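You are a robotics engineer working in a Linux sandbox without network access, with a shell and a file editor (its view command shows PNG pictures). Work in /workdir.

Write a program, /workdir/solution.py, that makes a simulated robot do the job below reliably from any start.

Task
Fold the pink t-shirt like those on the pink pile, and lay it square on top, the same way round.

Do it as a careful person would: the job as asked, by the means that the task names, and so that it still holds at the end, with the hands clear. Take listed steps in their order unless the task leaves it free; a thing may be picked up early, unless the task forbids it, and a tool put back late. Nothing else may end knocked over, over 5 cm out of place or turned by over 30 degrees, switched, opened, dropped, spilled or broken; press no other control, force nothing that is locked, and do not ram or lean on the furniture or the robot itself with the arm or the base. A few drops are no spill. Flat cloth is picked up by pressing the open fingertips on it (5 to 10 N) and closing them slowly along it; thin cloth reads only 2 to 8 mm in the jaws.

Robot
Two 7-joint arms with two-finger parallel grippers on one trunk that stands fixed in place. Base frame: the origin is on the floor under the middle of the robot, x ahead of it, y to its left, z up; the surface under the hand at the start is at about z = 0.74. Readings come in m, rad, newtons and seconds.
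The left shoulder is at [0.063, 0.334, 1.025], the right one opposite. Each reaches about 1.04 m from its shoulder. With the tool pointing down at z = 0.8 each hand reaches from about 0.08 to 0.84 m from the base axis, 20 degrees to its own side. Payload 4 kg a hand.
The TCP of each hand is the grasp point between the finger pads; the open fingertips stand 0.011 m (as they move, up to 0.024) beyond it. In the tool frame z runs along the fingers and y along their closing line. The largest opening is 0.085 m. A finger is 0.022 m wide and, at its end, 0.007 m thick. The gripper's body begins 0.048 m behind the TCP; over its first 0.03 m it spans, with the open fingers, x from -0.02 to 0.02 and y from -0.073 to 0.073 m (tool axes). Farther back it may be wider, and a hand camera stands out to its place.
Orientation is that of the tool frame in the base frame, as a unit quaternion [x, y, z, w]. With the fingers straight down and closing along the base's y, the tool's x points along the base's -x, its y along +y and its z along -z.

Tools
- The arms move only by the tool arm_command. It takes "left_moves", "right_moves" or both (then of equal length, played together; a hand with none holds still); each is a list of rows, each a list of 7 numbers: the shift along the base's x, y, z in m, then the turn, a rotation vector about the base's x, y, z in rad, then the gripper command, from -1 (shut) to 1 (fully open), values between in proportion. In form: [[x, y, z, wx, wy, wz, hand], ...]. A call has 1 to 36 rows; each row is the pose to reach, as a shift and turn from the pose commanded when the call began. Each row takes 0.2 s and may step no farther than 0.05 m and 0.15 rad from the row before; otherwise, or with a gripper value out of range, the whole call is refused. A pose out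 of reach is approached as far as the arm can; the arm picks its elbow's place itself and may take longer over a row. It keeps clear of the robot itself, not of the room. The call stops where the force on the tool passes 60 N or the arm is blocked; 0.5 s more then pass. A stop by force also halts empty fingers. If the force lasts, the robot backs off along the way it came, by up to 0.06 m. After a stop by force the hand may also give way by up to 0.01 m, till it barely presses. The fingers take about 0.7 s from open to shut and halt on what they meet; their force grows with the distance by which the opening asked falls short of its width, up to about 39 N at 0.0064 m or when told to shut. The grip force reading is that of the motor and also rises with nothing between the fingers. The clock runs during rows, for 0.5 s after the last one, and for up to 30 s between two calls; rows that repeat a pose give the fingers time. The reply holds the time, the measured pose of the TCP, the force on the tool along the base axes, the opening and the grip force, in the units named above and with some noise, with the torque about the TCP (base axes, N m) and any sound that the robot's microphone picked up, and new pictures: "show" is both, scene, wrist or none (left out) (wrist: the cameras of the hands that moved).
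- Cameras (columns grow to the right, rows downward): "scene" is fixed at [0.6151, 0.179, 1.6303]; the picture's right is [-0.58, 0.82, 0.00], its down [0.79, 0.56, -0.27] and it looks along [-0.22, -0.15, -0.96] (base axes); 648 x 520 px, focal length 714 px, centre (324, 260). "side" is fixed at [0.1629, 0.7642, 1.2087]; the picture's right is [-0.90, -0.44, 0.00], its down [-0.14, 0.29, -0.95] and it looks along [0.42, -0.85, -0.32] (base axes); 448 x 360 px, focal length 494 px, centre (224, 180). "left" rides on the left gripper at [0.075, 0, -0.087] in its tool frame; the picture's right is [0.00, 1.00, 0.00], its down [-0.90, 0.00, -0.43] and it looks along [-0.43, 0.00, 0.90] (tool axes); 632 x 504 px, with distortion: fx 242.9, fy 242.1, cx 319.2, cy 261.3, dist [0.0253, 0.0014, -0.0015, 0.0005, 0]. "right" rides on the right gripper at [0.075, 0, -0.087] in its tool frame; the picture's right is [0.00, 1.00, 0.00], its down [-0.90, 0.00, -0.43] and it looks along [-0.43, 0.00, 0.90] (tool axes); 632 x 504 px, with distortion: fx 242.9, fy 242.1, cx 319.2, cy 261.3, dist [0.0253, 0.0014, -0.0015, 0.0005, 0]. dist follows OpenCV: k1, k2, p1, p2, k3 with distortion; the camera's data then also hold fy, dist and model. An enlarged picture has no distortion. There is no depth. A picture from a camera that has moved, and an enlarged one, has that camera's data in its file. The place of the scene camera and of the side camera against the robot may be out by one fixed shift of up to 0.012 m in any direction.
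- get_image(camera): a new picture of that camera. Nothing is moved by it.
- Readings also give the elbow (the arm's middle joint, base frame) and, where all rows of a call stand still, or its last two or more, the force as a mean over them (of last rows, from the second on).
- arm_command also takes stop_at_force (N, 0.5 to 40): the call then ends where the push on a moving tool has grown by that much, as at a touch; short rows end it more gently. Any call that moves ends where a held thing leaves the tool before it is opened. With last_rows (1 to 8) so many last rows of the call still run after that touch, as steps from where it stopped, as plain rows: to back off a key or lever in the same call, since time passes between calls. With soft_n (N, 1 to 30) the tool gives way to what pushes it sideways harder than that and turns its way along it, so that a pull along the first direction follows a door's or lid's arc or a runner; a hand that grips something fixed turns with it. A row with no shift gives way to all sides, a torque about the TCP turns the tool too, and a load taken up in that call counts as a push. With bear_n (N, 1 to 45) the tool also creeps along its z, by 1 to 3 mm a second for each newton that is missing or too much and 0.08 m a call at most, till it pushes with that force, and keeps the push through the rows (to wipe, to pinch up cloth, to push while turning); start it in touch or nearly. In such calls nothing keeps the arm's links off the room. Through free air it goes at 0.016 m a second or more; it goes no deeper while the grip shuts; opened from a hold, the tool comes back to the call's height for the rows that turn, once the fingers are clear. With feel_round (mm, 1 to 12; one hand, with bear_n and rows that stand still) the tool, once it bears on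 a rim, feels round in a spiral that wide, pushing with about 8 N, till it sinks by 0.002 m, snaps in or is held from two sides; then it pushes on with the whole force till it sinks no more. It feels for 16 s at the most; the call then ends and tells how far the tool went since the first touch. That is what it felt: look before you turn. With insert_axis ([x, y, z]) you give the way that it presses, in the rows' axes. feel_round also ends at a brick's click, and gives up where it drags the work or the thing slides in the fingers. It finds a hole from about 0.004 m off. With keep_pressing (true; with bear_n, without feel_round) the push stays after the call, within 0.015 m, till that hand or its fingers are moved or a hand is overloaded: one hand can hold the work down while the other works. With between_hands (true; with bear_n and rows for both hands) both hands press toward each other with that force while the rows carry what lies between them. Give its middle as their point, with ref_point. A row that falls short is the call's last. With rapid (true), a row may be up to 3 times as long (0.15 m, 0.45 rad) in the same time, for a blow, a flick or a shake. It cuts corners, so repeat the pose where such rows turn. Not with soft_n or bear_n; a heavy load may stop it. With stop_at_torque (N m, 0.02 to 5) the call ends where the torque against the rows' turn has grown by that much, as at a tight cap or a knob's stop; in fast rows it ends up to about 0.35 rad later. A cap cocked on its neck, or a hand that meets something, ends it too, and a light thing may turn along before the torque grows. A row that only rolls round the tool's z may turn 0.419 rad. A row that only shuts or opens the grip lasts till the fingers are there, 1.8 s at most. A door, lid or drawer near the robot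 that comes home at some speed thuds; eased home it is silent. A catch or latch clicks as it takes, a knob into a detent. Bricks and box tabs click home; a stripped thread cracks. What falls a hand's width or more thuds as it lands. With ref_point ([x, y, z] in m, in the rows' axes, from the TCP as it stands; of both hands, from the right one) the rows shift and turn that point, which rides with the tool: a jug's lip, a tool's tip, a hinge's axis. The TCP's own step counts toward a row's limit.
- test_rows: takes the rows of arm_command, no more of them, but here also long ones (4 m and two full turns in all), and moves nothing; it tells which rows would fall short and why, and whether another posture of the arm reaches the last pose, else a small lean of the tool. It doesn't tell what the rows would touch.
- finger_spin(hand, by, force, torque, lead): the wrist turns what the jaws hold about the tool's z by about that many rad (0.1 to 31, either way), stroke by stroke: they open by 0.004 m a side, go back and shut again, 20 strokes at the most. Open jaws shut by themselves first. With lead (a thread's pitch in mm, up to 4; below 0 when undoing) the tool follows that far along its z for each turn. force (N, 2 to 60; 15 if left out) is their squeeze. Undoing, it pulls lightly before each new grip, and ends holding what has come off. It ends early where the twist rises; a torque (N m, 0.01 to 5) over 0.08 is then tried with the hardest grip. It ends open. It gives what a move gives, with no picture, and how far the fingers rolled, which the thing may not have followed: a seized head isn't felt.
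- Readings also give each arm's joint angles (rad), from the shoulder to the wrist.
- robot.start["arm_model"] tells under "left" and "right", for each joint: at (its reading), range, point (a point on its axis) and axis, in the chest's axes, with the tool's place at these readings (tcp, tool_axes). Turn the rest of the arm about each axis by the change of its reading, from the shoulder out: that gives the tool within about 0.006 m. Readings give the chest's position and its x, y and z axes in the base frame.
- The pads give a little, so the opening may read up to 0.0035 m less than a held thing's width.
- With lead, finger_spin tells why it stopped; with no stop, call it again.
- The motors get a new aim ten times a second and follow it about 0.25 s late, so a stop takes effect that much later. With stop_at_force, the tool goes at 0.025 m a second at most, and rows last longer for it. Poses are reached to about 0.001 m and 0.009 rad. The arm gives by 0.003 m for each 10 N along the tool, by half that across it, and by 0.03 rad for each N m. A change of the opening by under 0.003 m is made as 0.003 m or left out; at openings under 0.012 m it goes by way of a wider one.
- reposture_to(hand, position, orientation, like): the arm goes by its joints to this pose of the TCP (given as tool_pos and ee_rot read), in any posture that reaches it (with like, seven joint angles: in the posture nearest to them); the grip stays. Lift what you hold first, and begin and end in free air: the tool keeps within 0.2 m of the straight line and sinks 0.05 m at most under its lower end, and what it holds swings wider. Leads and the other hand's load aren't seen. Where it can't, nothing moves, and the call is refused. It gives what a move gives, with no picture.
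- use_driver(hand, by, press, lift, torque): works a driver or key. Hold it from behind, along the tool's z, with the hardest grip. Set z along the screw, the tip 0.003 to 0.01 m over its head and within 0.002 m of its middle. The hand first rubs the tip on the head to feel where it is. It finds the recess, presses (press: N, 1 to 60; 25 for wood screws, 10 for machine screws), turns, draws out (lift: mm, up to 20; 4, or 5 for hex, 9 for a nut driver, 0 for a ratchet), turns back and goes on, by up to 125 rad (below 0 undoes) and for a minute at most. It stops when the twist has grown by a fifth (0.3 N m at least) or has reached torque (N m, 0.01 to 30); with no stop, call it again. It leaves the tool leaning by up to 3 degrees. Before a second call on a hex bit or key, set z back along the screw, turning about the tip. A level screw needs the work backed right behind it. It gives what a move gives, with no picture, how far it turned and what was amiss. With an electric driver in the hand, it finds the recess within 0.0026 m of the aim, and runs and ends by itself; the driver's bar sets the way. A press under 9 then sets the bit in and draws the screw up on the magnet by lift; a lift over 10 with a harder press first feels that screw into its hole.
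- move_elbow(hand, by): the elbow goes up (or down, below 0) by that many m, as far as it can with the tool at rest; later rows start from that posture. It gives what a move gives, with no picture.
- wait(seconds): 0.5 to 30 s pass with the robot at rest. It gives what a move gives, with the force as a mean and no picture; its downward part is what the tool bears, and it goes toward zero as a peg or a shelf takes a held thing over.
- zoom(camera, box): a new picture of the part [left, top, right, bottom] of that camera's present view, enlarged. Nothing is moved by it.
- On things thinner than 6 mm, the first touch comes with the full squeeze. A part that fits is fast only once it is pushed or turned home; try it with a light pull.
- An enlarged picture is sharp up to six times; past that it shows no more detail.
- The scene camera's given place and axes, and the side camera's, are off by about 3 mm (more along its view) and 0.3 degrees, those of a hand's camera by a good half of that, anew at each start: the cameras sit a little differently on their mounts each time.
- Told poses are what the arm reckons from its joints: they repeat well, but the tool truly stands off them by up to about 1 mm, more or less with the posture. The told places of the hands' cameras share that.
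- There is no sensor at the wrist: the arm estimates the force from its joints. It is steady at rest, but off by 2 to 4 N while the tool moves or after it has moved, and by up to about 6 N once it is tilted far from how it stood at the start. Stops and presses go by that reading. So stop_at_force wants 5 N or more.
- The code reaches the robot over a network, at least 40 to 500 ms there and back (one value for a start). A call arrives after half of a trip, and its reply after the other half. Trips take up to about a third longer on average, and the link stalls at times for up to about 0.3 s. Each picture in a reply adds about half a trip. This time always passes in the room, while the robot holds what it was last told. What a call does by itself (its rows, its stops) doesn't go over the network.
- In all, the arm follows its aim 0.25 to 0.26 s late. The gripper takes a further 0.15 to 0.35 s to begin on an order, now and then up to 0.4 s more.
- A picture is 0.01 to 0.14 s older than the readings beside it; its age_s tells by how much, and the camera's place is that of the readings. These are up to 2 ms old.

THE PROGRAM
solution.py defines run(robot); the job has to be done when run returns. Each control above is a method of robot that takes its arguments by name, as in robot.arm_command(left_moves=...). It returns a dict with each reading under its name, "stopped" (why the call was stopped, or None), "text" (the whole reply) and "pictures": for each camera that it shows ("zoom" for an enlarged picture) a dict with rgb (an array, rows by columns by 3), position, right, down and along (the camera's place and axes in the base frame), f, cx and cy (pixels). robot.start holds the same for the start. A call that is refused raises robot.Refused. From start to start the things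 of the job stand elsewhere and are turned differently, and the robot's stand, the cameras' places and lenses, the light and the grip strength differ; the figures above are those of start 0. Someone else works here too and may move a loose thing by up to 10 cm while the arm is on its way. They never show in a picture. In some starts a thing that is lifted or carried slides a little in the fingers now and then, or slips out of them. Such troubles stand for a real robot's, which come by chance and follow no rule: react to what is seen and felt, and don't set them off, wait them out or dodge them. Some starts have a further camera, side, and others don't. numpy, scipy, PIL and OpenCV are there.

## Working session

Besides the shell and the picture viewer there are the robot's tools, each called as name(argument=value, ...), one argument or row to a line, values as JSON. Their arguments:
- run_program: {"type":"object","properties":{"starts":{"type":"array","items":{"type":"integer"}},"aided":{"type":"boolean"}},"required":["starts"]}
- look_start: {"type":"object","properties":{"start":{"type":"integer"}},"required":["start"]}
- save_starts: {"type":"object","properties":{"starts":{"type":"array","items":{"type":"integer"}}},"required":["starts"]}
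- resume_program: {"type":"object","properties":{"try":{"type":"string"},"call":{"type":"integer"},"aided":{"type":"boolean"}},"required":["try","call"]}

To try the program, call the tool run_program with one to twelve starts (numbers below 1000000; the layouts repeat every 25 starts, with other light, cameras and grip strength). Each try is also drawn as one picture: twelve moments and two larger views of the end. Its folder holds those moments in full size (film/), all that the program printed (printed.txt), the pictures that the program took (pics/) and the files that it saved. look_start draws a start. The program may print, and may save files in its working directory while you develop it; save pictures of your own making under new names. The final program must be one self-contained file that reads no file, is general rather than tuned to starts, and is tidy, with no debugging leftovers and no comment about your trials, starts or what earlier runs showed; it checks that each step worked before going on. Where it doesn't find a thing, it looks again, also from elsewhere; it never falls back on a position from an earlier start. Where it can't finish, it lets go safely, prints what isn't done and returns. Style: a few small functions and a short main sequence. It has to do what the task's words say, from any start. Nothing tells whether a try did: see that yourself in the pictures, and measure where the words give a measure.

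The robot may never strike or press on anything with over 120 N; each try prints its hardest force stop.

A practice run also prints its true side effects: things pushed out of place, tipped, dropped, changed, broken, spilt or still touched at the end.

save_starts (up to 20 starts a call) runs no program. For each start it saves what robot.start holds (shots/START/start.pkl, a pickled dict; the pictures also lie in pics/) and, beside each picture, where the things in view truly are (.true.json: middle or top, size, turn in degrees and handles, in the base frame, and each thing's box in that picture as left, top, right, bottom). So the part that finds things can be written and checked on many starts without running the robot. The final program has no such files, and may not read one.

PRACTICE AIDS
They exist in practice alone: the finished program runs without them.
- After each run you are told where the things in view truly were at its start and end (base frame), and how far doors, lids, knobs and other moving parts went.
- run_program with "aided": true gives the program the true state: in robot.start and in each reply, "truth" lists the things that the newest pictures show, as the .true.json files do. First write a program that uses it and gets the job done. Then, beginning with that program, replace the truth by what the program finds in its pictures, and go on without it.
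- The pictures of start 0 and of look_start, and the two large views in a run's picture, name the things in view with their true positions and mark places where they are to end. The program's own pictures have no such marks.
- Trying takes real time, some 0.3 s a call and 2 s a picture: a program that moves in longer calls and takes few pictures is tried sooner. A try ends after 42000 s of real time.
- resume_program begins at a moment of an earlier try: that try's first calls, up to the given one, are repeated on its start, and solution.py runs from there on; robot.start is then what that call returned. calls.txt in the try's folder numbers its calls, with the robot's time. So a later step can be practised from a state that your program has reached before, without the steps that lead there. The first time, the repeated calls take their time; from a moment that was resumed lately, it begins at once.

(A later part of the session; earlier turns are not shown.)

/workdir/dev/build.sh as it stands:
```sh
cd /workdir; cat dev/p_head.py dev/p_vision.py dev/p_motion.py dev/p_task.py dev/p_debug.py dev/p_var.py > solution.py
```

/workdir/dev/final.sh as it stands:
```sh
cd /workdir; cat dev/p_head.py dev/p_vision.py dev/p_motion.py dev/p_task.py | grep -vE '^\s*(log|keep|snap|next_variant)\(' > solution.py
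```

```bash
cd /workdir && cat dev/p_task.py
```

```text
# ---------------------------------------------------------------- the job

OUTLINE, SHOULDERS, HEM = both_halves(PATTERN), both_halves(PATTERN[:8]), PATTERN[9] * [(1, 1), (-1, 1)]
LENGTH = -PATTERN[-1, 1]
CREASE = {1: (0.09, 0.083), -1: (0.086, 0.077)}  # of each side, from the middle: at the shoulder and at the hem
TRAIL = 1.7     # the heading along which the hanging t-shirt is trailed
PULL = 0.12     # how far it is drawn back by its hem


def views_of(target, height=0.36):
    """A view pose for each hand, on its own side of the target and with its camera toward the other."""
    for apart in np.arange(0.18, 0.5, 0.04):
        poses = {hand: view_pose(hand, target + (0, SIDE[hand] * apart), height, -SIDE[hand] * np.pi / 2)
                 for hand in HANDS}
        if gaps_between(*(arm_shape(hand, pose)[1] for hand, pose in poses.items()))[0, 0] > 0.06:
            break
    return poses


def nearer_hand(point):
    return min(HANDS, key=lambda hand: distance(hand, point))


def share(one, other):
    """Which hands take two points with the least stretch."""
    return min(EITHER_WAY, key=lambda hands: distance(hands[0], one) ** 4 + distance(hands[1], other) ** 4)


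def strain(hand, point, easy=0.68):
    far = distance(hand, point)
    return 10 * (np.maximum(0, far - easy) ** 2 + np.maximum(0, 0.36 - far) ** 2)


def folding_cost(room, middles, frame):
    """For the flat t-shirt at each of these places: want of room, and strain at the points that it is folded by."""
    edge, cost = np.vstack([spaced(OUTLINE, 0.04)[0], (0, -LENGTH / 2)]), 0
    for weight, margin, laid in ((30, 0.035, edge), (10, 0.005, edge + (0, PULL))):
        cost += weight * np.maximum(0, margin - lookup(room, middles[:, None] + placed(frame, laid)).min(axis=1))
    pairs = [[(0.25 * side, -0.16), (0.16 * side, -0.455)] for side in (-1, 1)]
    pairs += [[(-0.085, -0.03), (0.085, -0.03)], [(-0.15, -0.46), (0.15, -0.46)]]
    for one, other in placed(frame, pairs):
        cost += np.min([strain(a, middles + one) + strain(b, middles + other) for a, b in EITHER_WAY], axis=0)
    return cost


def folded_outline(sides):
    """The t-shirt's outline with these of its sides folded in."""
    halves = {side: PATTERN for side in (-1, 1)}
    for side in sides:
        shoulder, hem = np.add(CREASE[side], 0.003)
        crease = [(shoulder, np.interp(shoulder, *PATTERN[:7].T)), (hem, -LENGTH)]
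        halves[side] = np.vstack([PATTERN[:4], crease, PATTERN[-1]])
    return np.vstack([halves[-1][::-1] * (-1, 1), halves[1]])


def folding_arc(grips, creases, way, arc, land, pitch, sweep=0.0):
    """Way points that take two grips over their creases, and their cost; sweep is how far they have yet to move in."""
    ways, cost = [], 0
    for part, height in ((0.15, 0.6), (0.5, 1), (0.8, 0.7), (1, 0)):
        options = {}
        for hand, crease in creases.items():
            grip = grips[hand]
            free = (crease - grip[:2]) @ way - sweep
            z = TABLE + land + height * max(0, min(arc, 0.8 * free) - land)
            lean = grip[4:6] - way * (pitch + grip[4:6] @ way) * part
            options[hand] = hold_options(hand, [*(grip[:2] + (sweep + 2 * free) * part * way), z], grip[3], lean)
        poses, more = cheapest(options)
        ways, cost = ways + [poses], cost + more / 4
    return ways, cost


def swung(packet, turn, nearer, part=1.0):
    """The frame of the folded t-shirt after a part of a swing about its side, in which it is also drawn nearer."""
    pivot = placed(packet, (-0.1 * np.sign(turn), 0))
    middle = pivot + turned(packet[:2] - pivot, turn * part) + nearer * min(1, 2 * part) * heading(packet[2])
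    return np.array([*middle, packet[2] + turn * part])


class Job:
    """The arms, and what was last seen of the table, the pile (x, y, heading, top) and the t-shirt."""

    def __init__(self, robot):
        self.arms = Arms(robot)
        self.pile = self.home = self.motif = self.table = self.view = self.shirt = self.next_end = None
        self.on_pile = False

    # Looking

    def look_down(self, hand, target, height):
        """One hand's picture of a target, with the other hand out of the way."""
        self.arms.go({hand: view_pose(hand, target, height), OTHER[hand]: rest_pose(OTHER[hand])})
        return self.arms.picture(hand)

    def survey(self, shift):
        """Find the table, the pile and the t-shirt."""
        pictures = []
        for x, y, height in ((0.5, 0.3, 0.48), (0.78, 0.35, 0.45)):
            pictures += self.arms.pictures({h: view_pose(h, np.array([x, y * SIDE[h] + shift]), height) for h in HANDS})
        if self.pile is None:
            self.table = find_table(pictures)
            self.measure_pile(pictures)
        self.make_out(pictures)
        self.piece_together([self.look_down('left', cells_of(self.shirt).mean(axis=0), 0.4)])

    def measure_pile(self, pictures):
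        """Take the pile's height, frame and print from a close look and a picture from aside."""
        rough = find_folded(View(pictures, TABLE + 0.03))
        close, patch = self.look_down(nearer_hand(rough), rough[:2], 0.3), footprint(rough)
        aside = max(pictures, key=lambda p: from_above(p, TABLE)[1][patch].min()
                    * min(0.25, np.linalg.norm((p['position'] - close['position'])[:2])))
        top = height_of_print([close, aside], rough)
        view = View([close], top)
        self.pile = np.array([*find_folded(view), top])
        self.motif = within(self.pile, cells_of(view.printed & footprint(self.pile)))
        self.motif[:, 0] -= self.motif[:, 0].mean()
        keep('pile', close, top, self.pile)
        log('pile', self.pile, 'table', cells_of(self.table).min(axis=0), cells_of(self.table).max(axis=0))

    def find_pile(self):
        """Look at the pile anew, if need be from elsewhere."""
        for shift, height in (((0, 0), 0.3), ((0.05, -0.05), 0.4), ((-0.05, 0.05), 0.4)):
            view = View([self.look_down(nearer_hand(self.pile), self.pile[:2] + shift, height)], self.pile[3])
            view.cloth &= footprint(self.pile, 0.12)
            with contextlib.suppress(Setback):
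                self.pile[:3] = find_folded(view)
                log('pile', self.pile)
                return
        raise Setback('the pile is not in sight')

    def make_out(self, pictures, z=TABLE + 0.005):
        """Tell the t-shirt from the pile, which is looked for again if the pictures show table in its place."""
        top = View(pictures, self.pile[3])
        if area(footprint(self.pile, -0.015) & top.seen & ~top.cloth) > 0.002:
            with contextlib.suppress(Setback):
                self.find_pile()
        self.view = View(pictures, z, self.pile)
        self.shirt = largest(self.view.cloth & (depth_in(self.table) > -0.08))
        if area(self.shirt) < 0.003:
            raise Setback('the t-shirt is not in sight')

    def piece_together(self, pictures, z=TABLE + 0.005):
        """Make out the t-shirt, with more pictures from elsewhere while part of it is out of sight."""
        for _ in range(3):
            self.make_out(pictures, z)
            cut = self.shirt & ndimage.binary_dilation(~self.view.seen, iterations=2) & ~footprint(self.pile, 0.08)
            if not cut.any():
                return
            pictures = pictures + self.arms.pictures(views_of(cells_of(largest(cut)).mean(axis=0)))

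    def look(self, target, height=0.36, z=TABLE + 0.005):
        self.piece_together(self.arms.pictures(views_of(target, height)), z)

    def room(self):
        """For each cell, the distance to the table's edge or to the pile."""
        return depth_in(self.table & ~footprint(self.pile, 0.02))

    def middle_of_work(self):
        """The free place on the table that is most convenient for both hands."""
        spots = np.array([(x, y) for x in np.arange(0.5, 0.7, 0.02) for y in np.arange(-0.4, 0.45, 0.02)])
        cramped = np.maximum(0, 0.25 - lookup(self.room(), spots))
        cramped += np.maximum(0, -lookup(depth_in(self.table), spots + (0, 0.4)))
        return spots[np.argmin(10 * cramped + np.linalg.norm(spots - (0.55, 0.05), axis=1))]

    # Spreading

    def hang_and_lay(self, ends, way, turn, hanging, drag):
        """Lift the cloth till it hangs, turn it, and draw it down along a heading till the hands are at their ends."""
        now = np.mean([self.arms.pose[hand][:3] for hand in HANDS], axis=0)
        final = np.mean(list(ends.values()), axis=0)
        begin, top = final - heading(way) * (hanging + drag), TABLE + hanging + 0.03

        def at(middle, z, part=1.0):
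            return self.arms.holding({hand: [*(middle + turned(end - final, turn * (part - 1))), z]
                                      for hand, end in ends.items()}, turn * part)

        rising = [at(now[:2] + (begin - now[:2]) * part ** 2, now[2] + (top + 0.03 - now[2]) * min(1, 1.4 * part), part)
                  for part in (0.3, 0.65, 1)]
        laying = [at(begin + (final - begin) * part, TABLE + (top - TABLE) * height + 0.012)
                  for part, height in ((0.25, 0.76), (0.6, 0.36), (0.9, 0.04), (1, 0))]
        self.arms.carry(*rising, speed=0.35, pause=1)
        self.arms.carry(*laying)
        self.arms.release()

    def trail(self, middle, turn):
        """Hang the t-shirt from the left hand, trail it over the table, and take its lowest point with the right."""
        arms, way, begin = self.arms, heading(TRAIL), middle + (0.05, -0.15)
        arms.carry({'left': shifted(arms.pose['left'], 0.1 * UP)},
                   arms.holding({'left': [*begin, TABLE + 0.55]}, turn), speed=0.4)
        arms.carry({**arms.holding({'left': [*(begin + 0.58 * way), TABLE + 0.13]}),
                    'right': view_pose('right', begin + 0.15 * way, 0.4)})
        strip = largest(View([arms.picture('right')], pile=self.pile).cloth)
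        if area(strip) < 0.003:
            raise Setback('the end of the hanging t-shirt is not in sight')
        tip, out = end_toward(strip, begin - 10 * way)
        log('far end', tip, out)
        options = pinch_options('right', tip - 0.02 * heading(out), out)
        arms.pinch({'right': choose({'left': [(0, arms.pose['left'])], 'right': options})['right']}, -heading(out))

    def lay_across(self, middle):
        """Draw the cloth out between both hands, short of taut, and lay it down toward the robot."""
        arms = self.arms
        line = (arms.pose['left'] - arms.pose['right'])[:3]
        gap = min(np.linalg.norm(line), 0.47)
        points = {h: [middle[0] + 0.1, middle[1] + SIDE[h] * gap / 2, TABLE + 0.3] for h in HANDS}
        arms.carry(raised(arms.pose, 0.06), arms.holding(points, wrap(np.pi / 2 - angle(line))), speed=0.35)
        if gap < 0.46:
            taut = not arms.move({h: shifted(arms.pose[h], (0, SIDE[h] * (0.47 - gap) / 2, 0)) for h in HANDS},
                                 speed=0.05, stop_at_force=6)
            gap = np.linalg.norm((arms.pose['left'] - arms.pose['right'])[:3]) - 0.03 * taut
        log('gap', gap)
        near, room = max(0.38, cells_of(self.table)[:, 0].min() + 0.06), self.room()
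        track = np.array([(near + x, side * gap / 2) for x in (0, 0.1, 0.2, 0.3) for side in (-1, 1)])
        y = min(middle[1] + np.arange(-0.2, 0.3, 0.01),
                key=lambda y: 10 * max(0, 0.04 - lookup(room, track + (0, y)).min()) + abs(y - middle[1]))
        self.hang_and_lay({h: np.array([near, y + SIDE[h] * gap / 2]) for h in HANDS}, np.pi, 0, 0.3, 0.08)
        self.next_end = np.array([near - 0.06, y - gap / 2 - 0.06])

    def end_of_shirt(self, spot):
        """Where to take the end that points to a spot, or else the likeliest sleeve, and that end's heading."""
        free = self.shirt & (self.room() > 0.02)
        free = free if area(free) > 0.002 else self.shirt
        tip, way = sleeve_like(free) if spot is None else end_toward(free, spot)
        return tip - 0.016 * heading(way), way

    def shake_out(self, spot):
        """Lay the t-shirt down by one of its ends and the end farthest from that, which is always a corner."""
        arms, middle = self.arms, self.middle_of_work()
        tip, way = self.end_of_shirt(spot)
        if distance('left', tip) > 0.88:
            log('fetch', tip, way)
            self.fetch(tip, way)
            self.look(middle)
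            tip, way = self.end_of_shirt(self.next_end)
        turn = np.clip(wrap(TRAIL + 1.05 - way), -1, 1)
        log('middle', middle, 'tip', tip, way, turn)
        arms.go({'right': rest_pose('right')})
        arms.pinch(choose({'left': pinch_options('left', tip, way + np.pi / 2, then=turn)}), -heading(way))
        self.trail(middle, turn)
        self.lay_across(middle)
        self.look(middle)

    def plan_flat(self, points, spots, hanging):
        """The frame in which to lay the t-shirt, with room and all in reach, and the hands for its two points."""
        room, plans = self.room(), []
        middles = np.array([(x, y) for x in np.arange(0.42, 0.73, 0.01) for y in np.arange(-0.4, 0.45, 0.02)])
        for way in np.radians(np.arange(-30, 31, 10)):
            frame = np.array([*(heading(way) * LENGTH / 2), way])
            ends = placed(frame, spots + (0, PULL))
            for hands in EITHER_WAY:
                cost = folding_cost(room, middles, frame)
                for one, other in (ends, points):
                    cost += 2 * max(0, abs(wrap(angle(one - other) - SIDE[hands[0]] * np.pi / 2)) - 1.2)
                for hand, point, end in zip(hands, points, ends):
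                    begins = middles + end - heading(way) * (hanging + 0.05)
                    cost += strain(hand, point) + strain(hand, middles + end) + strain(hand, begins, 0.8)
                    cost += 5 * np.maximum(0, 0.36 - begins[:, 0]) + 20 * np.maximum(0, distance(hand, begins) - 0.97)
                plans.append((cost.min(), frame + (*middles[np.argmin(cost)], 0), hands))
        log('plan', *least(plans))
        return least(plans)[1:]

    def hang_by_shoulders(self, frame):
        """Hang the t-shirt by its shoulders and lay it on its front, a little beyond the frame that is returned."""
        grip = PATTERN[5] - (0.005, -0.003)
        outward = [direction(frame, (side * 0.5, 0.87)) for side in (-1, 1)]
        points = [edge_near(self.shirt, placed(frame, grip * (side, 1)), out) - 0.008 * out
                  for side, out in zip((-1, 1), outward)]
        spots = (grip - (0.016, 0.005)) * np.array([(-1, 1), (1, 1)])
        hanging = LENGTH + spots[0, 1] - 0.02
        flat, hands = self.plan_flat(points, spots, hanging)
        ends, points = dict(zip(hands, placed(flat, spots + (0, PULL)))), dict(zip(hands, points))
        turn = np.subtract(*(wrap(angle(at['left'] - at['right']) - np.pi / 2) for at in (ends, points)))
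        log('shoulder hang', spots[0], 'turn', turn)
        grips = choose({h: pinch_options(h, points[h], angle(out), then=turn) for h, out in zip(hands, outward)})
        self.arms.pinch(grips, -heading(frame[2]))
< truncated lines 276-327 >
...p=True)
        self.arms.carry(*folding_arc(self.arms.pose, over, way, **shape)[0], speed=0.15)
        self.arms.release()

    def fold_side(self, frame, side):
        """Fold a side with its sleeve on to the back, by the cuff and the hem's corner."""
        out, along = direction(frame, (side, 0)), heading(frame[2])
        cuff = farthest(self.shirt, placed(frame, (side * 0.25, -0.16)), out, 0.13)
        sleeve = edge_near(self.shirt, cuff - 0.025 * along, out)
        hem = edge_near(self.shirt, placed(frame, (side * 0.125, -LENGTH)), -along)
        corner, flank = (edge_near(self.shirt, hem + 0.04 * out + up * along, out) for up in (0.025, 0.07))
        log('side', side, within(frame, [cuff, sleeve, hem, corner, flank]))
        creases = placed(frame, (side * CREASE[side][0], 0)), flank - (HEM[0, 0] - CREASE[side][1]) * out
        self.fold([sleeve - 0.005 * out, corner - 0.003 * out], creases, -out, arc=0.11, land=0.018, pitch=0.9)

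    def fold_sides(self, frame):
        """Fold both sides in; returns the frame in which the t-shirt then lies."""
        for folded in ((1,), (1, -1)):
            self.fold_side(frame, folded[-1])
            self.look(placed(frame, (0, -LENGTH / 2)))
            frame, error = fit_outline(self.shirt, folded_outline(folded), 0.02, frame)
            log('frame', frame, error, *box_around(self.shirt, frame[2]))
            if error > 0.012:
                raise Setback('a side of the t-shirt did not fold in')
        return frame

    def fold_half(self, frame):
        """Fold the hem up to the collar; returns the packet that this makes."""
        along = heading(frame[2])
        flanks = [edge_near(self.shirt, placed(frame, (side * hem, 0.04 - LENGTH)), direction(frame, (side, 0)))
                  for side, (_, hem) in CREASE.items()]
        middle = np.mean(flanks, axis=0) - 0.04 * along
        points = [edge_near(self.shirt, middle + 0.062 * direction(frame, (side, 0)), -along) + 0.008 * along
                  for side in (-1, 1)]
        self.fold(points, placed(frame, [(0, 0.016 - LENGTH / 2)] * 2), along, arc=0.15, land=0.028, pitch=0.5)
        return self.find_packet(placed(frame, (0, -LENGTH / 4)), frame[2] + np.pi)

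    def find_packet(self, near, way):
        """The frame of the folded t-shirt, headed for its fold, and the two spots in it to take it by there."""
        self.look(near, 0.33, TABLE + 0.015)
        packet, size = box_around(self.shirt, way)
        log('packet', packet, size, area(self.shirt) / size.prod())
        if np.abs(size - FOLDED - (0, 0.01)).max() > 0.04:
            raise Setback('the folded t-shirt is not of the size of those on the pile')
        across, along = within(packet, cells_of(self.shirt)).T
        end = across[along > size[1] / 2 - 0.04]
        return packet, np.array([(at, along[np.abs(across - at) < 0.025].max() - 0.008)
                                 for at in (end.min() + 0.013, end.max() - 0.013)])

    # Stacking

    def plan_stack(self, packet, spots):
        """The grips on the fold by which to hang the packet, the turn that it then needs, and their cost."""
        turn = wrap(self.pile[2] - packet[2])
        grips, cost = cheapest({
            h: pinch_options(h, point, packet[2], then=turn + azimuth(h, point) - azimuth(h, self.pile), askew=3)
            for h, point in zip(HANDS, placed(packet, spots))})
        return grips, turn, cost

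    def way_to_pile(self, grips, packet, turn, stages):
        """For each stage and pitch, poses and their cost.

        The packet is lifted at stage -1, hangs at 0, is behind the pile at 1 and lies on it at 2.
        """
        spots = {hand: within(packet, grip[:2]) * (1, 0) for hand, grip in grips.items()}
        level, hanging = self.pile[3] + 0.03, FOLDED[1] - 0.01
        fold = np.mean([grip[:2] for grip in grips.values()], axis=0)
        begin, end = (placed(self.pile, (0, 0.017 - FOLDED[1] / 2 + along)) for along in (hanging + 0.025, 0))
        track = np.c_[fold, fold - 0.08 * heading(packet[2]), begin, end]
        heights = TABLE + 0.08, *(level + hanging * np.array([0.91, 1, 1, 0.74, 0.35, 0.06, 0]))
        for stage, pitch in stages:
            frame = np.array([*(np.interp(stage, (-1, 0, 1, 2), axis) for axis in track),
                              packet[2] + turn * np.clip(stage, 0, 1)])
            z = np.interp(stage, (-1, 0, 0.25, 1, 1.25, 1.6, 1.9, 2), heights)
            toe = np.interp(stage, (-1, 0, 1.25, 1.9), (0.125, 0.25, 0.25, 0))
            points = {hand: np.array([*placed(frame, spot), z]) for hand, spot in spots.items()}
            yield untwisted(grips, points, frame[2] - packet[2], heading(frame[2]), pitch, toe)

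    def plan_swing(self, packet, spots):
        """The turn, the draw and the grips of the swing after which the packet is easiest to stack."""
        room, plans, hands = self.room(), [], HANDS[::-1]
        for turn in (-1.9, -1.6, -1.3, 1.3, 1.6, 1.9):
            grips, gripping = cheapest({h: pinch_options(h, point, packet[2], then=turn, askew=3)
                                        for h, point in zip(hands, placed(packet, spots))})
            for nearer in (0, 0.06, 0.12):
                end = swung(packet, turn, nearer)
                cramped = 30 * max(0, 0.03 - lookup(room, placed(end, rectangle(FOLDED))).min())
                _, reaching = cheapest({h: hold_options(h, [*point, TABLE + 0.02], grips[h][3] + turn)
                                        for h, point in zip(hands, placed(end, spots))})
                later, rest, stacking = self.plan_stack(end, spots)
                stacking += sum(cost for _, cost in self.way_to_pile(later, end, rest, ((0, 0), (1, 0), (2, 0.3))))
                plans.append((gripping + nearer + cramped + reaching + stacking, turn, nearer, grips))
        log('swing', *least(plans)[1:3], np.round([plan[0] for plan in plans], 1))
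        return least(plans)[1:]

    def swing_round(self, packet, spots):
        """Drag the packet by its fold through the first part of the turn that it needs; returns it as it then lies."""
        arms = self.arms
        turn, nearer, grips = self.plan_swing(packet, spots)
        arms.pinch(grips, -heading(packet[2]), sweep=True)
        held = {hand: within(packet, arms.pose[hand][:2]) for hand in HANDS}

        def at(part, z):
            frame = swung(packet, turn, nearer, part)
            return arms.holding({h: [*placed(frame, held[h]), TABLE + z] for h in HANDS}, turn * part)

        arms.carry(*map(at, (0.08, 0.25, 0.5, 0.75, 0.92, 1), (0.025, 0.03, 0.03, 0.03, 0.025, 0.015)), speed=0.15)
        arms.release()
        return self.find_packet(swung(packet, turn, nearer)[:2], packet[2] + turn)

    def stack(self, packet, spots):
        """Hang the packet by its fold and lay it on the pile, hem down."""
        arms = self.arms
        self.find_pile()
        grips, turn, _ = self.plan_stack(packet, spots)
        arms.pinch(grips, -heading(packet[2]), sweep=True, thickness=0.0038)
        grips = dict(arms.pose)
        log('stack', turn)
        log('grip', *[arms.reply[h + '_grip_width'] for h in HANDS], *[arms.pose[h][3:6] for h in HANDS])

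        def carry(*stages, **options):
            ways = [poses for poses, _ in self.way_to_pile(grips, packet, turn, stages)]
            arms.carry(*ways, **options)
            return not arms.short_of(ways[-1], 0.01)

        carry((-1, 0), *((stage, 0.5 * stage) for stage in (0, 0.25, 0.5, 0.75, 1)), speed=0.2, pause=2)
        arms.lift_elbows(HANDS)
        self.on_pile = True
        if not carry(*((stage, 0.4) for stage in (1.25, 1.6, 1.9, 2)), speed=0.15):
            arms.lift_elbows(HANDS)
            carry((2, 0), speed=0.15)
        arms.release()

    def top_of_pile(self):
        """The cells of the pile with what lies on it, and those of the print."""
        picture = self.look_down(nearer_hand(self.pile), self.pile[:2], 0.33)
        view = View([picture], self.pile[3] + 0.02)
        keep('top', picture, self.pile[3] + 0.02, self.pile)
        cloth = largest(view.cloth & footprint(self.pile, 0.1))
        if area(cloth) < 0.03:
            raise Setback('the pile is not in sight')
        return cloth, view.printed & cloth

    def tuck_in(self, spot):
        """Scoop up cloth that hangs over a side of the pile and push it in with the shut fingers."""
        def at(across, z):
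            point = placed(self.pile, (np.sign(spot[0]) * across, min(spot[1], 0.09)))
            return choose({'right': hold_options('right', [*point, self.pile[3] + z], self.pile[2])})

        log('tuck', spot)
        outside = abs(spot[0]) + 0.027
        self.arms.go({'left': rest_pose('left'), **at(outside, 0.09)})
        self.arms.move(at(outside, -0.004), at(0.12, -0.004), at(0.117, 0.012), at(0.093, 0.012), at(0.127, 0.014),
                       at(0.137, 0.09), speed=0.08)

    def square_up(self):
        """See that the t-shirt lies within the pile's edges with its collar in the middle; tuck in what sticks out."""
        for tucks_left in (2, 1, 0):
            cloth, printed = self.top_of_pile()
            if printed.sum() < len(self.motif) / 2:
                raise Setback('the front of the t-shirt does not show on the pile')
            collar = within(self.pile, placed(fit_print(printed, self.motif, self.pile[2]), (0, FOLDED[1] / 2)))
            edge = within(self.pile, contour(cloth))
            spot, beyond = bulge(edge)
            log('check', edge.min(axis=0), edge.max(axis=0), collar, area(cloth), spot, beyond)
            if abs(collar[0]) > 0.022:
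                raise Setback('the collar is not in the middle')
            if beyond < 0.01 or not tucks_left:
                break
            self.tuck_in(spot)
        if beyond > 0.015 or np.any(np.ptp(edge, axis=0) > FOLDED + 0.025) or np.any(np.abs(edge) > FOLDED / 2 + 0.025):
            raise Setback('the t-shirt sticks out over the pile')

    # Sliding a pile that only one hand reaches

    def push_pile(self, by):
        """Slide the pile by a shift that runs roughly across it, with the spread fingers of the right hand."""
        arms, way, length = self.arms, unit(by), np.linalg.norm(by)
        side = np.sign(within(self.pile, self.pile[:2] - by)[0])
        inward = direction(self.pile, (-side, 0))

        def at(travel, z=TABLE + 0.004):
            point = self.pile[:2] + way * (travel - (FOLDED[0] / 2 + 0.005) / (way @ inward))
            return choose({'right': push_options('right', [*point, z], inward, 0.35 if side < 0 else 0.1)})

        log('push', by)
        arms.go({'left': rest_pose('left'), **at(-0.04, TABLE + 0.14)})
        if not arms.move(at(-0.04)) or not arms.move(at(length / 2), at(length), at(length - 0.035), speed=0.1):
            raise Setback('the pile would not slide')
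        arms.move(at(length - 0.045, TABLE + 0.14))
        self.pile[:2] += by

    def pushable(self, goal, most):
        """The direction from the pile to a goal, kept within an angle of straight across it."""
        way = angle(goal - self.pile[:2])
        askew = wrap(way - self.pile[2] - np.pi / 2, np.pi)
        return heading(way - askew + np.clip(askew, -most, most))

    def bring_pile(self):
        """Slide the pile into the left hand's reach, if it is not."""
        way, corner = self.pushable((0.52, -0.3), 0.28), placed(self.pile, (-0.08, 0.15))
        if distance('left', corner) > 1:
            by = next((by for by in np.arange(0, 0.4, 0.01) if distance('left', corner + by * way) < 0.96), 0.4)
            self.find_pile()
            self.home = self.pile[:2].copy() if self.home is None else self.home
            self.push_pile(by * way)
            self.find_pile()

    def return_pile(self):
        """Slide the pile back to where it stood."""
        for _ in range(0 if self.home is None else 3):
            way = self.pushable(self.home, 0.38)
            by = (self.home - self.pile[:2]) @ way
            if by < 0.015:
                break
            self.push_pile(by * way)
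            frame = fit_outline(self.top_of_pile()[0], rectangle(FOLDED), 0.02)[0]
            self.pile[:3] = *frame[:2], self.pile[2] + wrap(frame[2] - self.pile[2], np.pi / 2)
            log('returned', self.pile[:2] - self.home)
        self.home = None

    # Recovering

    def put_down(self):
        """Trail whatever the hands hold on to the free part of the table, and take them clear."""
        arms = self.arms
        full = [hand for hand in HANDS if arms.holds(hand)]
        for hand in HANDS:
            if hand not in full:
                arms.release([hand])
                with contextlib.suppress(Setback):
                    arms.go({hand: rest_pose(hand)})
        if full:
            now, middle = np.mean([arms.pose[hand][:2] for hand in full], axis=0), self.middle_of_work()
            arms.move(*(arms.holding({hand: [*(arms.pose[hand][:2] + spot - now), TABLE + z] for hand in full})
                        for spot, z in ((now, 0.4), (middle + (0.08, -0.1), 0.4), (middle + (-0.05, 0.15), 0.04))))
            self.on_pile, self.next_end = False, arms.pose[full[0]][:2] + (-0.04, 0.08)
            arms.release(full)

    def fetch(self, point, way, z=TABLE):
        """Take the t-shirt by any point to the free part of the table."""
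        hand = nearer_hand(point)
        self.arms.go({OTHER[hand]: rest_pose(OTHER[hand])})
        self.arms.pinch(choose({hand: pinch_options(hand, point, way + np.pi / 2, z)}), -heading(way))
        self.put_down()

    def clear_pile(self):
        """Take a badly laid t-shirt off the pile."""
        if self.on_pile:
            self.on_pile = False
            with contextlib.suppress(Setback):
                self.fetch(placed(self.pile, (-0.07, 0.07)), self.pile[2] + 0.8, self.pile[3] + 0.015)


def attempt(job, shift):
    job.clear_pile()
    job.return_pile()
    job.survey(shift)
    frame = job.spread()
    frame = job.fold_sides(frame)
    packet, spots = job.fold_half(frame)
    job.bring_pile()
    packet, spots = job.swing_round(packet, spots)
    job.stack(packet, spots)
    job.square_up()
    next_variant()


def trouble_in(robot, step, *arguments):
    """Runs a step; returns what went wrong in it, if anything."""
    try:
        return step(*arguments)
    except (Setback, robot.Refused) as setback:
        print('Setback:', setback)
        log('setback', setback)
        return setback


def run(robot):
    job = Job(robot)
    for shift in (0, 0.1, -0.1, 0, 0.05):
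        trouble = trouble_in(robot, attempt, job, shift)
        trouble_in(robot, job.put_down)
        if not trouble or job.arms.reply['clock'] > 1300:
            break
    if job.home is not None:
        trouble = trouble_in(robot, job.return_pile) or trouble
        trouble_in(robot, job.put_down)
    print(f'Not done: {trouble}.' if trouble else 'The t-shirt lies folded on the pile.')
```

```bash
cd /workdir && sed -n 272,332p dev/p_task.py; cat dev/p_debug.py dev/p_var.py
```

```text
        turn = np.subtract(*(wrap(angle(at['left'] - at['right']) - np.pi / 2) for at in (ends, points)))
        log('shoulder hang', spots[0], 'turn', turn)
        grips = choose({h: pinch_options(h, points[h], angle(out), then=turn) for h, out in zip(hands, outward)})
        self.arms.pinch(grips, -heading(frame[2]))
        self.hang_and_lay(ends, flat[2], turn, hanging, 0.05)
        self.look(placed(flat, (0, PULL - LENGTH / 2)))
        return flat

    def pull_hem(self, flat):
        """Drag the t-shirt by its hem into its frame, which unrolls what is tucked under at the collar."""
        arms, along, outward = self.arms, heading(flat[2]), [direction(flat, (side, -1)) for side in (1, -1)]
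        points = np.array([farthest(self.shirt, corner, out, 0.14) - 0.024 * out
                           for corner, out in zip(placed(flat, HEM + (0, PULL)), outward)])
        log('hem', within(flat, points))
        if np.linalg.norm(points[0] - points[1]) < 0.24:
            return
        pull = max(0.04, (points.mean(axis=0) - placed(flat, (0, 0.025 - LENGTH))) @ along)
        points = dict(zip(share(*points), points))
        arms.pinch(choose({h: pinch_options(h, point, flat[2]) for h, point in points.items()}), along)
        arms.carry(*(arms.holding({h: [*(point - by * along), TABLE + z] for h, point in points.items()})
                     for by, z in ((0.02, 0.02), (pull - 0.015, 0.02), (pull, 0.012))), speed=0.12)
        arms.release()
        self.look(placed(flat, (0, -LENGTH / 2)))

    def spread(self):
        """Hang and lay the t-shirt, each time by the best ends that show, till it lies flat on its front.

        Shaken out from its left sleeve, it comes to lie on its front with the shoulders showing.
        """
        for count in range(10):
            frame, error = fit_outline(self.shirt, SHOULDERS)
            whole, front = fit_outline(self.shirt, OUTLINE, 0.02, frame)[0], shows_front(self.view, frame)
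            cover = area(self.shirt) / area(polygon(placed(whole, OUTLINE)))
            log('state', frame, error, area(self.shirt), matches(self.shirt, whole, HEM), front)
            if error > (0.009 if cover > 0.9 else 0.0075) or cover < 0.45:
                self.shake_out(self.next_end)
            elif front or count == 0:
                self.shake_out(placed(frame, (0.4 if front else -0.4, -0.17)))
            elif error > 0.0075 or cover < 0.95 or matches(self.shirt, whole, HEM) < 0.6 or abs(whole[2]) > 0.8:
                self.next_end = None
                self.pull_hem(self.hang_by_shoulders(frame))
            else:
                return whole
        raise Setback('the t-shirt would not lie flat')

    # Folding

    def fold(self, points, creases, way, **shape):
        """Take two points of an edge over their creases, which are square to the fold's direction."""
        plans = []
        for hands in EITHER_WAY:
            grips, cost = cheapest({h: pinch_options(h, point, angle(way), askew=3) for h, point in zip(hands, points)})
            over = dict(zip(hands, creases))
            plans.append((cost + folding_arc(grips, over, way, sweep=PINCH / 2, **shape)[1], grips, over))
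        _, grips, over = least(plans)
        self.arms.pinch(grips, way, sweep=True)
        self.arms.carry(*folding_arc(self.arms.pose, over, way, **shape)[0], speed=0.15)
        self.arms.release()

    def fold_side(self, frame, side):
        """Fold a side with its sleeve on to the back, by the cuff and the hem's corner."""

import time as _time
_T0 = _time.time()
def log(*a):
    with open('log.txt', 'a') as f:
        print(*[np.round(x, 3).tolist() if isinstance(x, (np.ndarray, float, np.floating)) else x for x in a], file=f)
class _Spy:
    def __init__(s, r): s.r, s.start, s.Refused, s.n, s.said = r, r.start, r.Refused, 0, set()
    def __getattr__(s, name):
        def call(**kw):
            m = kw.get('left_moves') or kw.get('right_moves')
            R = getattr(s.r, name)(**kw); s.n += 1
            if name == 'reposture_to': log('REPOSTURE', R['text'][:600])
            if name == 'arm_command':
                rows = len(kw.get('left_moves') or kw.get('right_moves'))
                log(f"#{s.n} t={R['clock']:.1f} real={_time.time()-_T0:.0f} rows={rows}", *[k for k in kw if 'moves' not in k],
                    *[f"| {h[0]}:{R[h+'_tool_pos']} F{R[h+'_force']} w{R[h+'_grip_width']} e{np.round(R[h+'_elbow'],2).tolist()} q {np.round(R[h+'_joint angles'],1).tolist()}" for h in HANDS if h + '_moves' in kw],
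                    'STOP ' + R['stopped'][:130] if R['stopped'] else '', *['NOTE ' + l[:200] for l in R['text'].split('\n') if 'reach' in l or 'sound' in l or 'short' in l or 'slip' in l or 'slid' in l])
            else:
                log(f"#{s.n} {name} {kw}")
                for t in R.get('truth') or []:
                    if 't-shirt' in t.get('name', ''):
                        line = [t['own_corners'], t['neck'], t['lies_open'], t['top_z'], t['corners']] if 'own_corners' in t else [t.get('centre'), t.get('yaw')]
                        if str(line) not in s.said:
                            s.said.add(str(line)); log('   truth', *line)
            return R
        return call
def snap(robot):
    for camera in ('side', 'scene'):
        if camera in robot.start['pictures'] and hasattr(robot.r, 'zoom'): robot.get_image(camera=camera)
_kept = []
def keep(name, picture, z, frame):
    u, v = np.meshgrid(np.arange(-0.17, 0.17, 0.001), np.arange(0.17, -0.17, -0.001))
    P = np.dstack([placed(frame, np.dstack([u, v])), np.full(u.shape, z)]) - picture['position']
    x, y, d = np.moveaxis(P @ np.array([picture['right'], picture['down'], picture['along']]).T, -1, 0); x, y = x / d, y / d
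    k = 1 + (x * x + y * y) * picture['dist'][0]
    rgb = cv2.remap(picture['rgb'], (picture['cx'] + picture['f'] * x * k).astype(np.float32), (picture['cy'] + picture['fy'] * y * k).astype(np.float32), cv2.INTER_CUBIC)
    _kept.append(name); cv2.imwrite(f'k{len(_kept):02d}_{name}.jpg', rgb[..., ::-1])
def next_variant():
    global V, _N
    _N += 1
    if _N < REPEAT:
        V = variant(_K, _N); log('variant', _K, V)
        raise Setback('forced redo')
_run = run
def run(robot):
    global V, _K, _N
    _K, _N = IDS.get(tuple(robot.start['left_tool_pos'][:2]), 0), 0
    V = variant(_K, 0); log('variant', _K, V)
    _run(_Spy(robot))
IDS = {(0.5338, 0.0995): 3, (0.435, 0.1491): 108, (0.4836, 0.2478): 106, (0.5295, 0.2715): 23, (0.4306, 0.1614): 8, (0.4823, 0.2499): 5, (0.4729, 0.3679): 17, (0.4355, 0.1487): 202, (0.5061, 0.1993): 26, (0.5335, -0.1028): 21, (0.4651, 0.28): 9, (0.4931, 0.2289): 2, (0.446, 0.311): 210, (0.4671, 0.2776): 11, (0.4922, 0.3687): 25, (0.4987, 0.3811): 13, (0.4836, 0.2482): 6, (0.4521, 0.3018): 14, (0.4659, 0.4202): 19, (0.4603, 0.2898): 119, (0.5924, -0.0171): 221, (0.4918, 0.2308): 223, (0.4249, 0.3397): 220, (0.4133, 0.202): 24, (0.5357, -0.0914): 104, (0.4569, 0.0503): 218, (0.4608, 0.2876): 117, (0.4532, 0.0788): 118, (0.5401, 0.0607): 103, (0.5066, 0.1965): 208, (0.4857, 0.3967): 120, (0.4319, 0.4541): 7, (0.4891, 0.3925): 0, (0.4943, 0.2262): 209, (0.5037, 0.2056): 116, (0.4379, 0.1388): 22, (0.5074, 0.1931): 222, (0.4941, 0.4456): 20, (0.4804, 0.2543): 10, (0.4985, 0.2161): 206, (0.4988, 0.2161): 123, (0.376, 0.013): 18, (0.4237, 0.1788): 15, (0.4728, 0.2675): 216, (0.4195, 0.3467): 12, (0.4679, 0.459): 107, (0.484, 0.2472): 16, (0.5155, 0.3577): 114, (0.3743, -0.0362): 4, (0.489, 0.2361): 224, (0.5042, 0.2035): 1}
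REPEAT = 1
def variant(k, n):
    return {}
```

```bash
cd /workdir && sh dev/final.sh && python3 -m py_compile solution.py && wc -l solution.py && cp solution.py dev/final_020.py && sh dev/build.sh && python3 -m py_compile solution.py
```

```text
1238 solution.py
```

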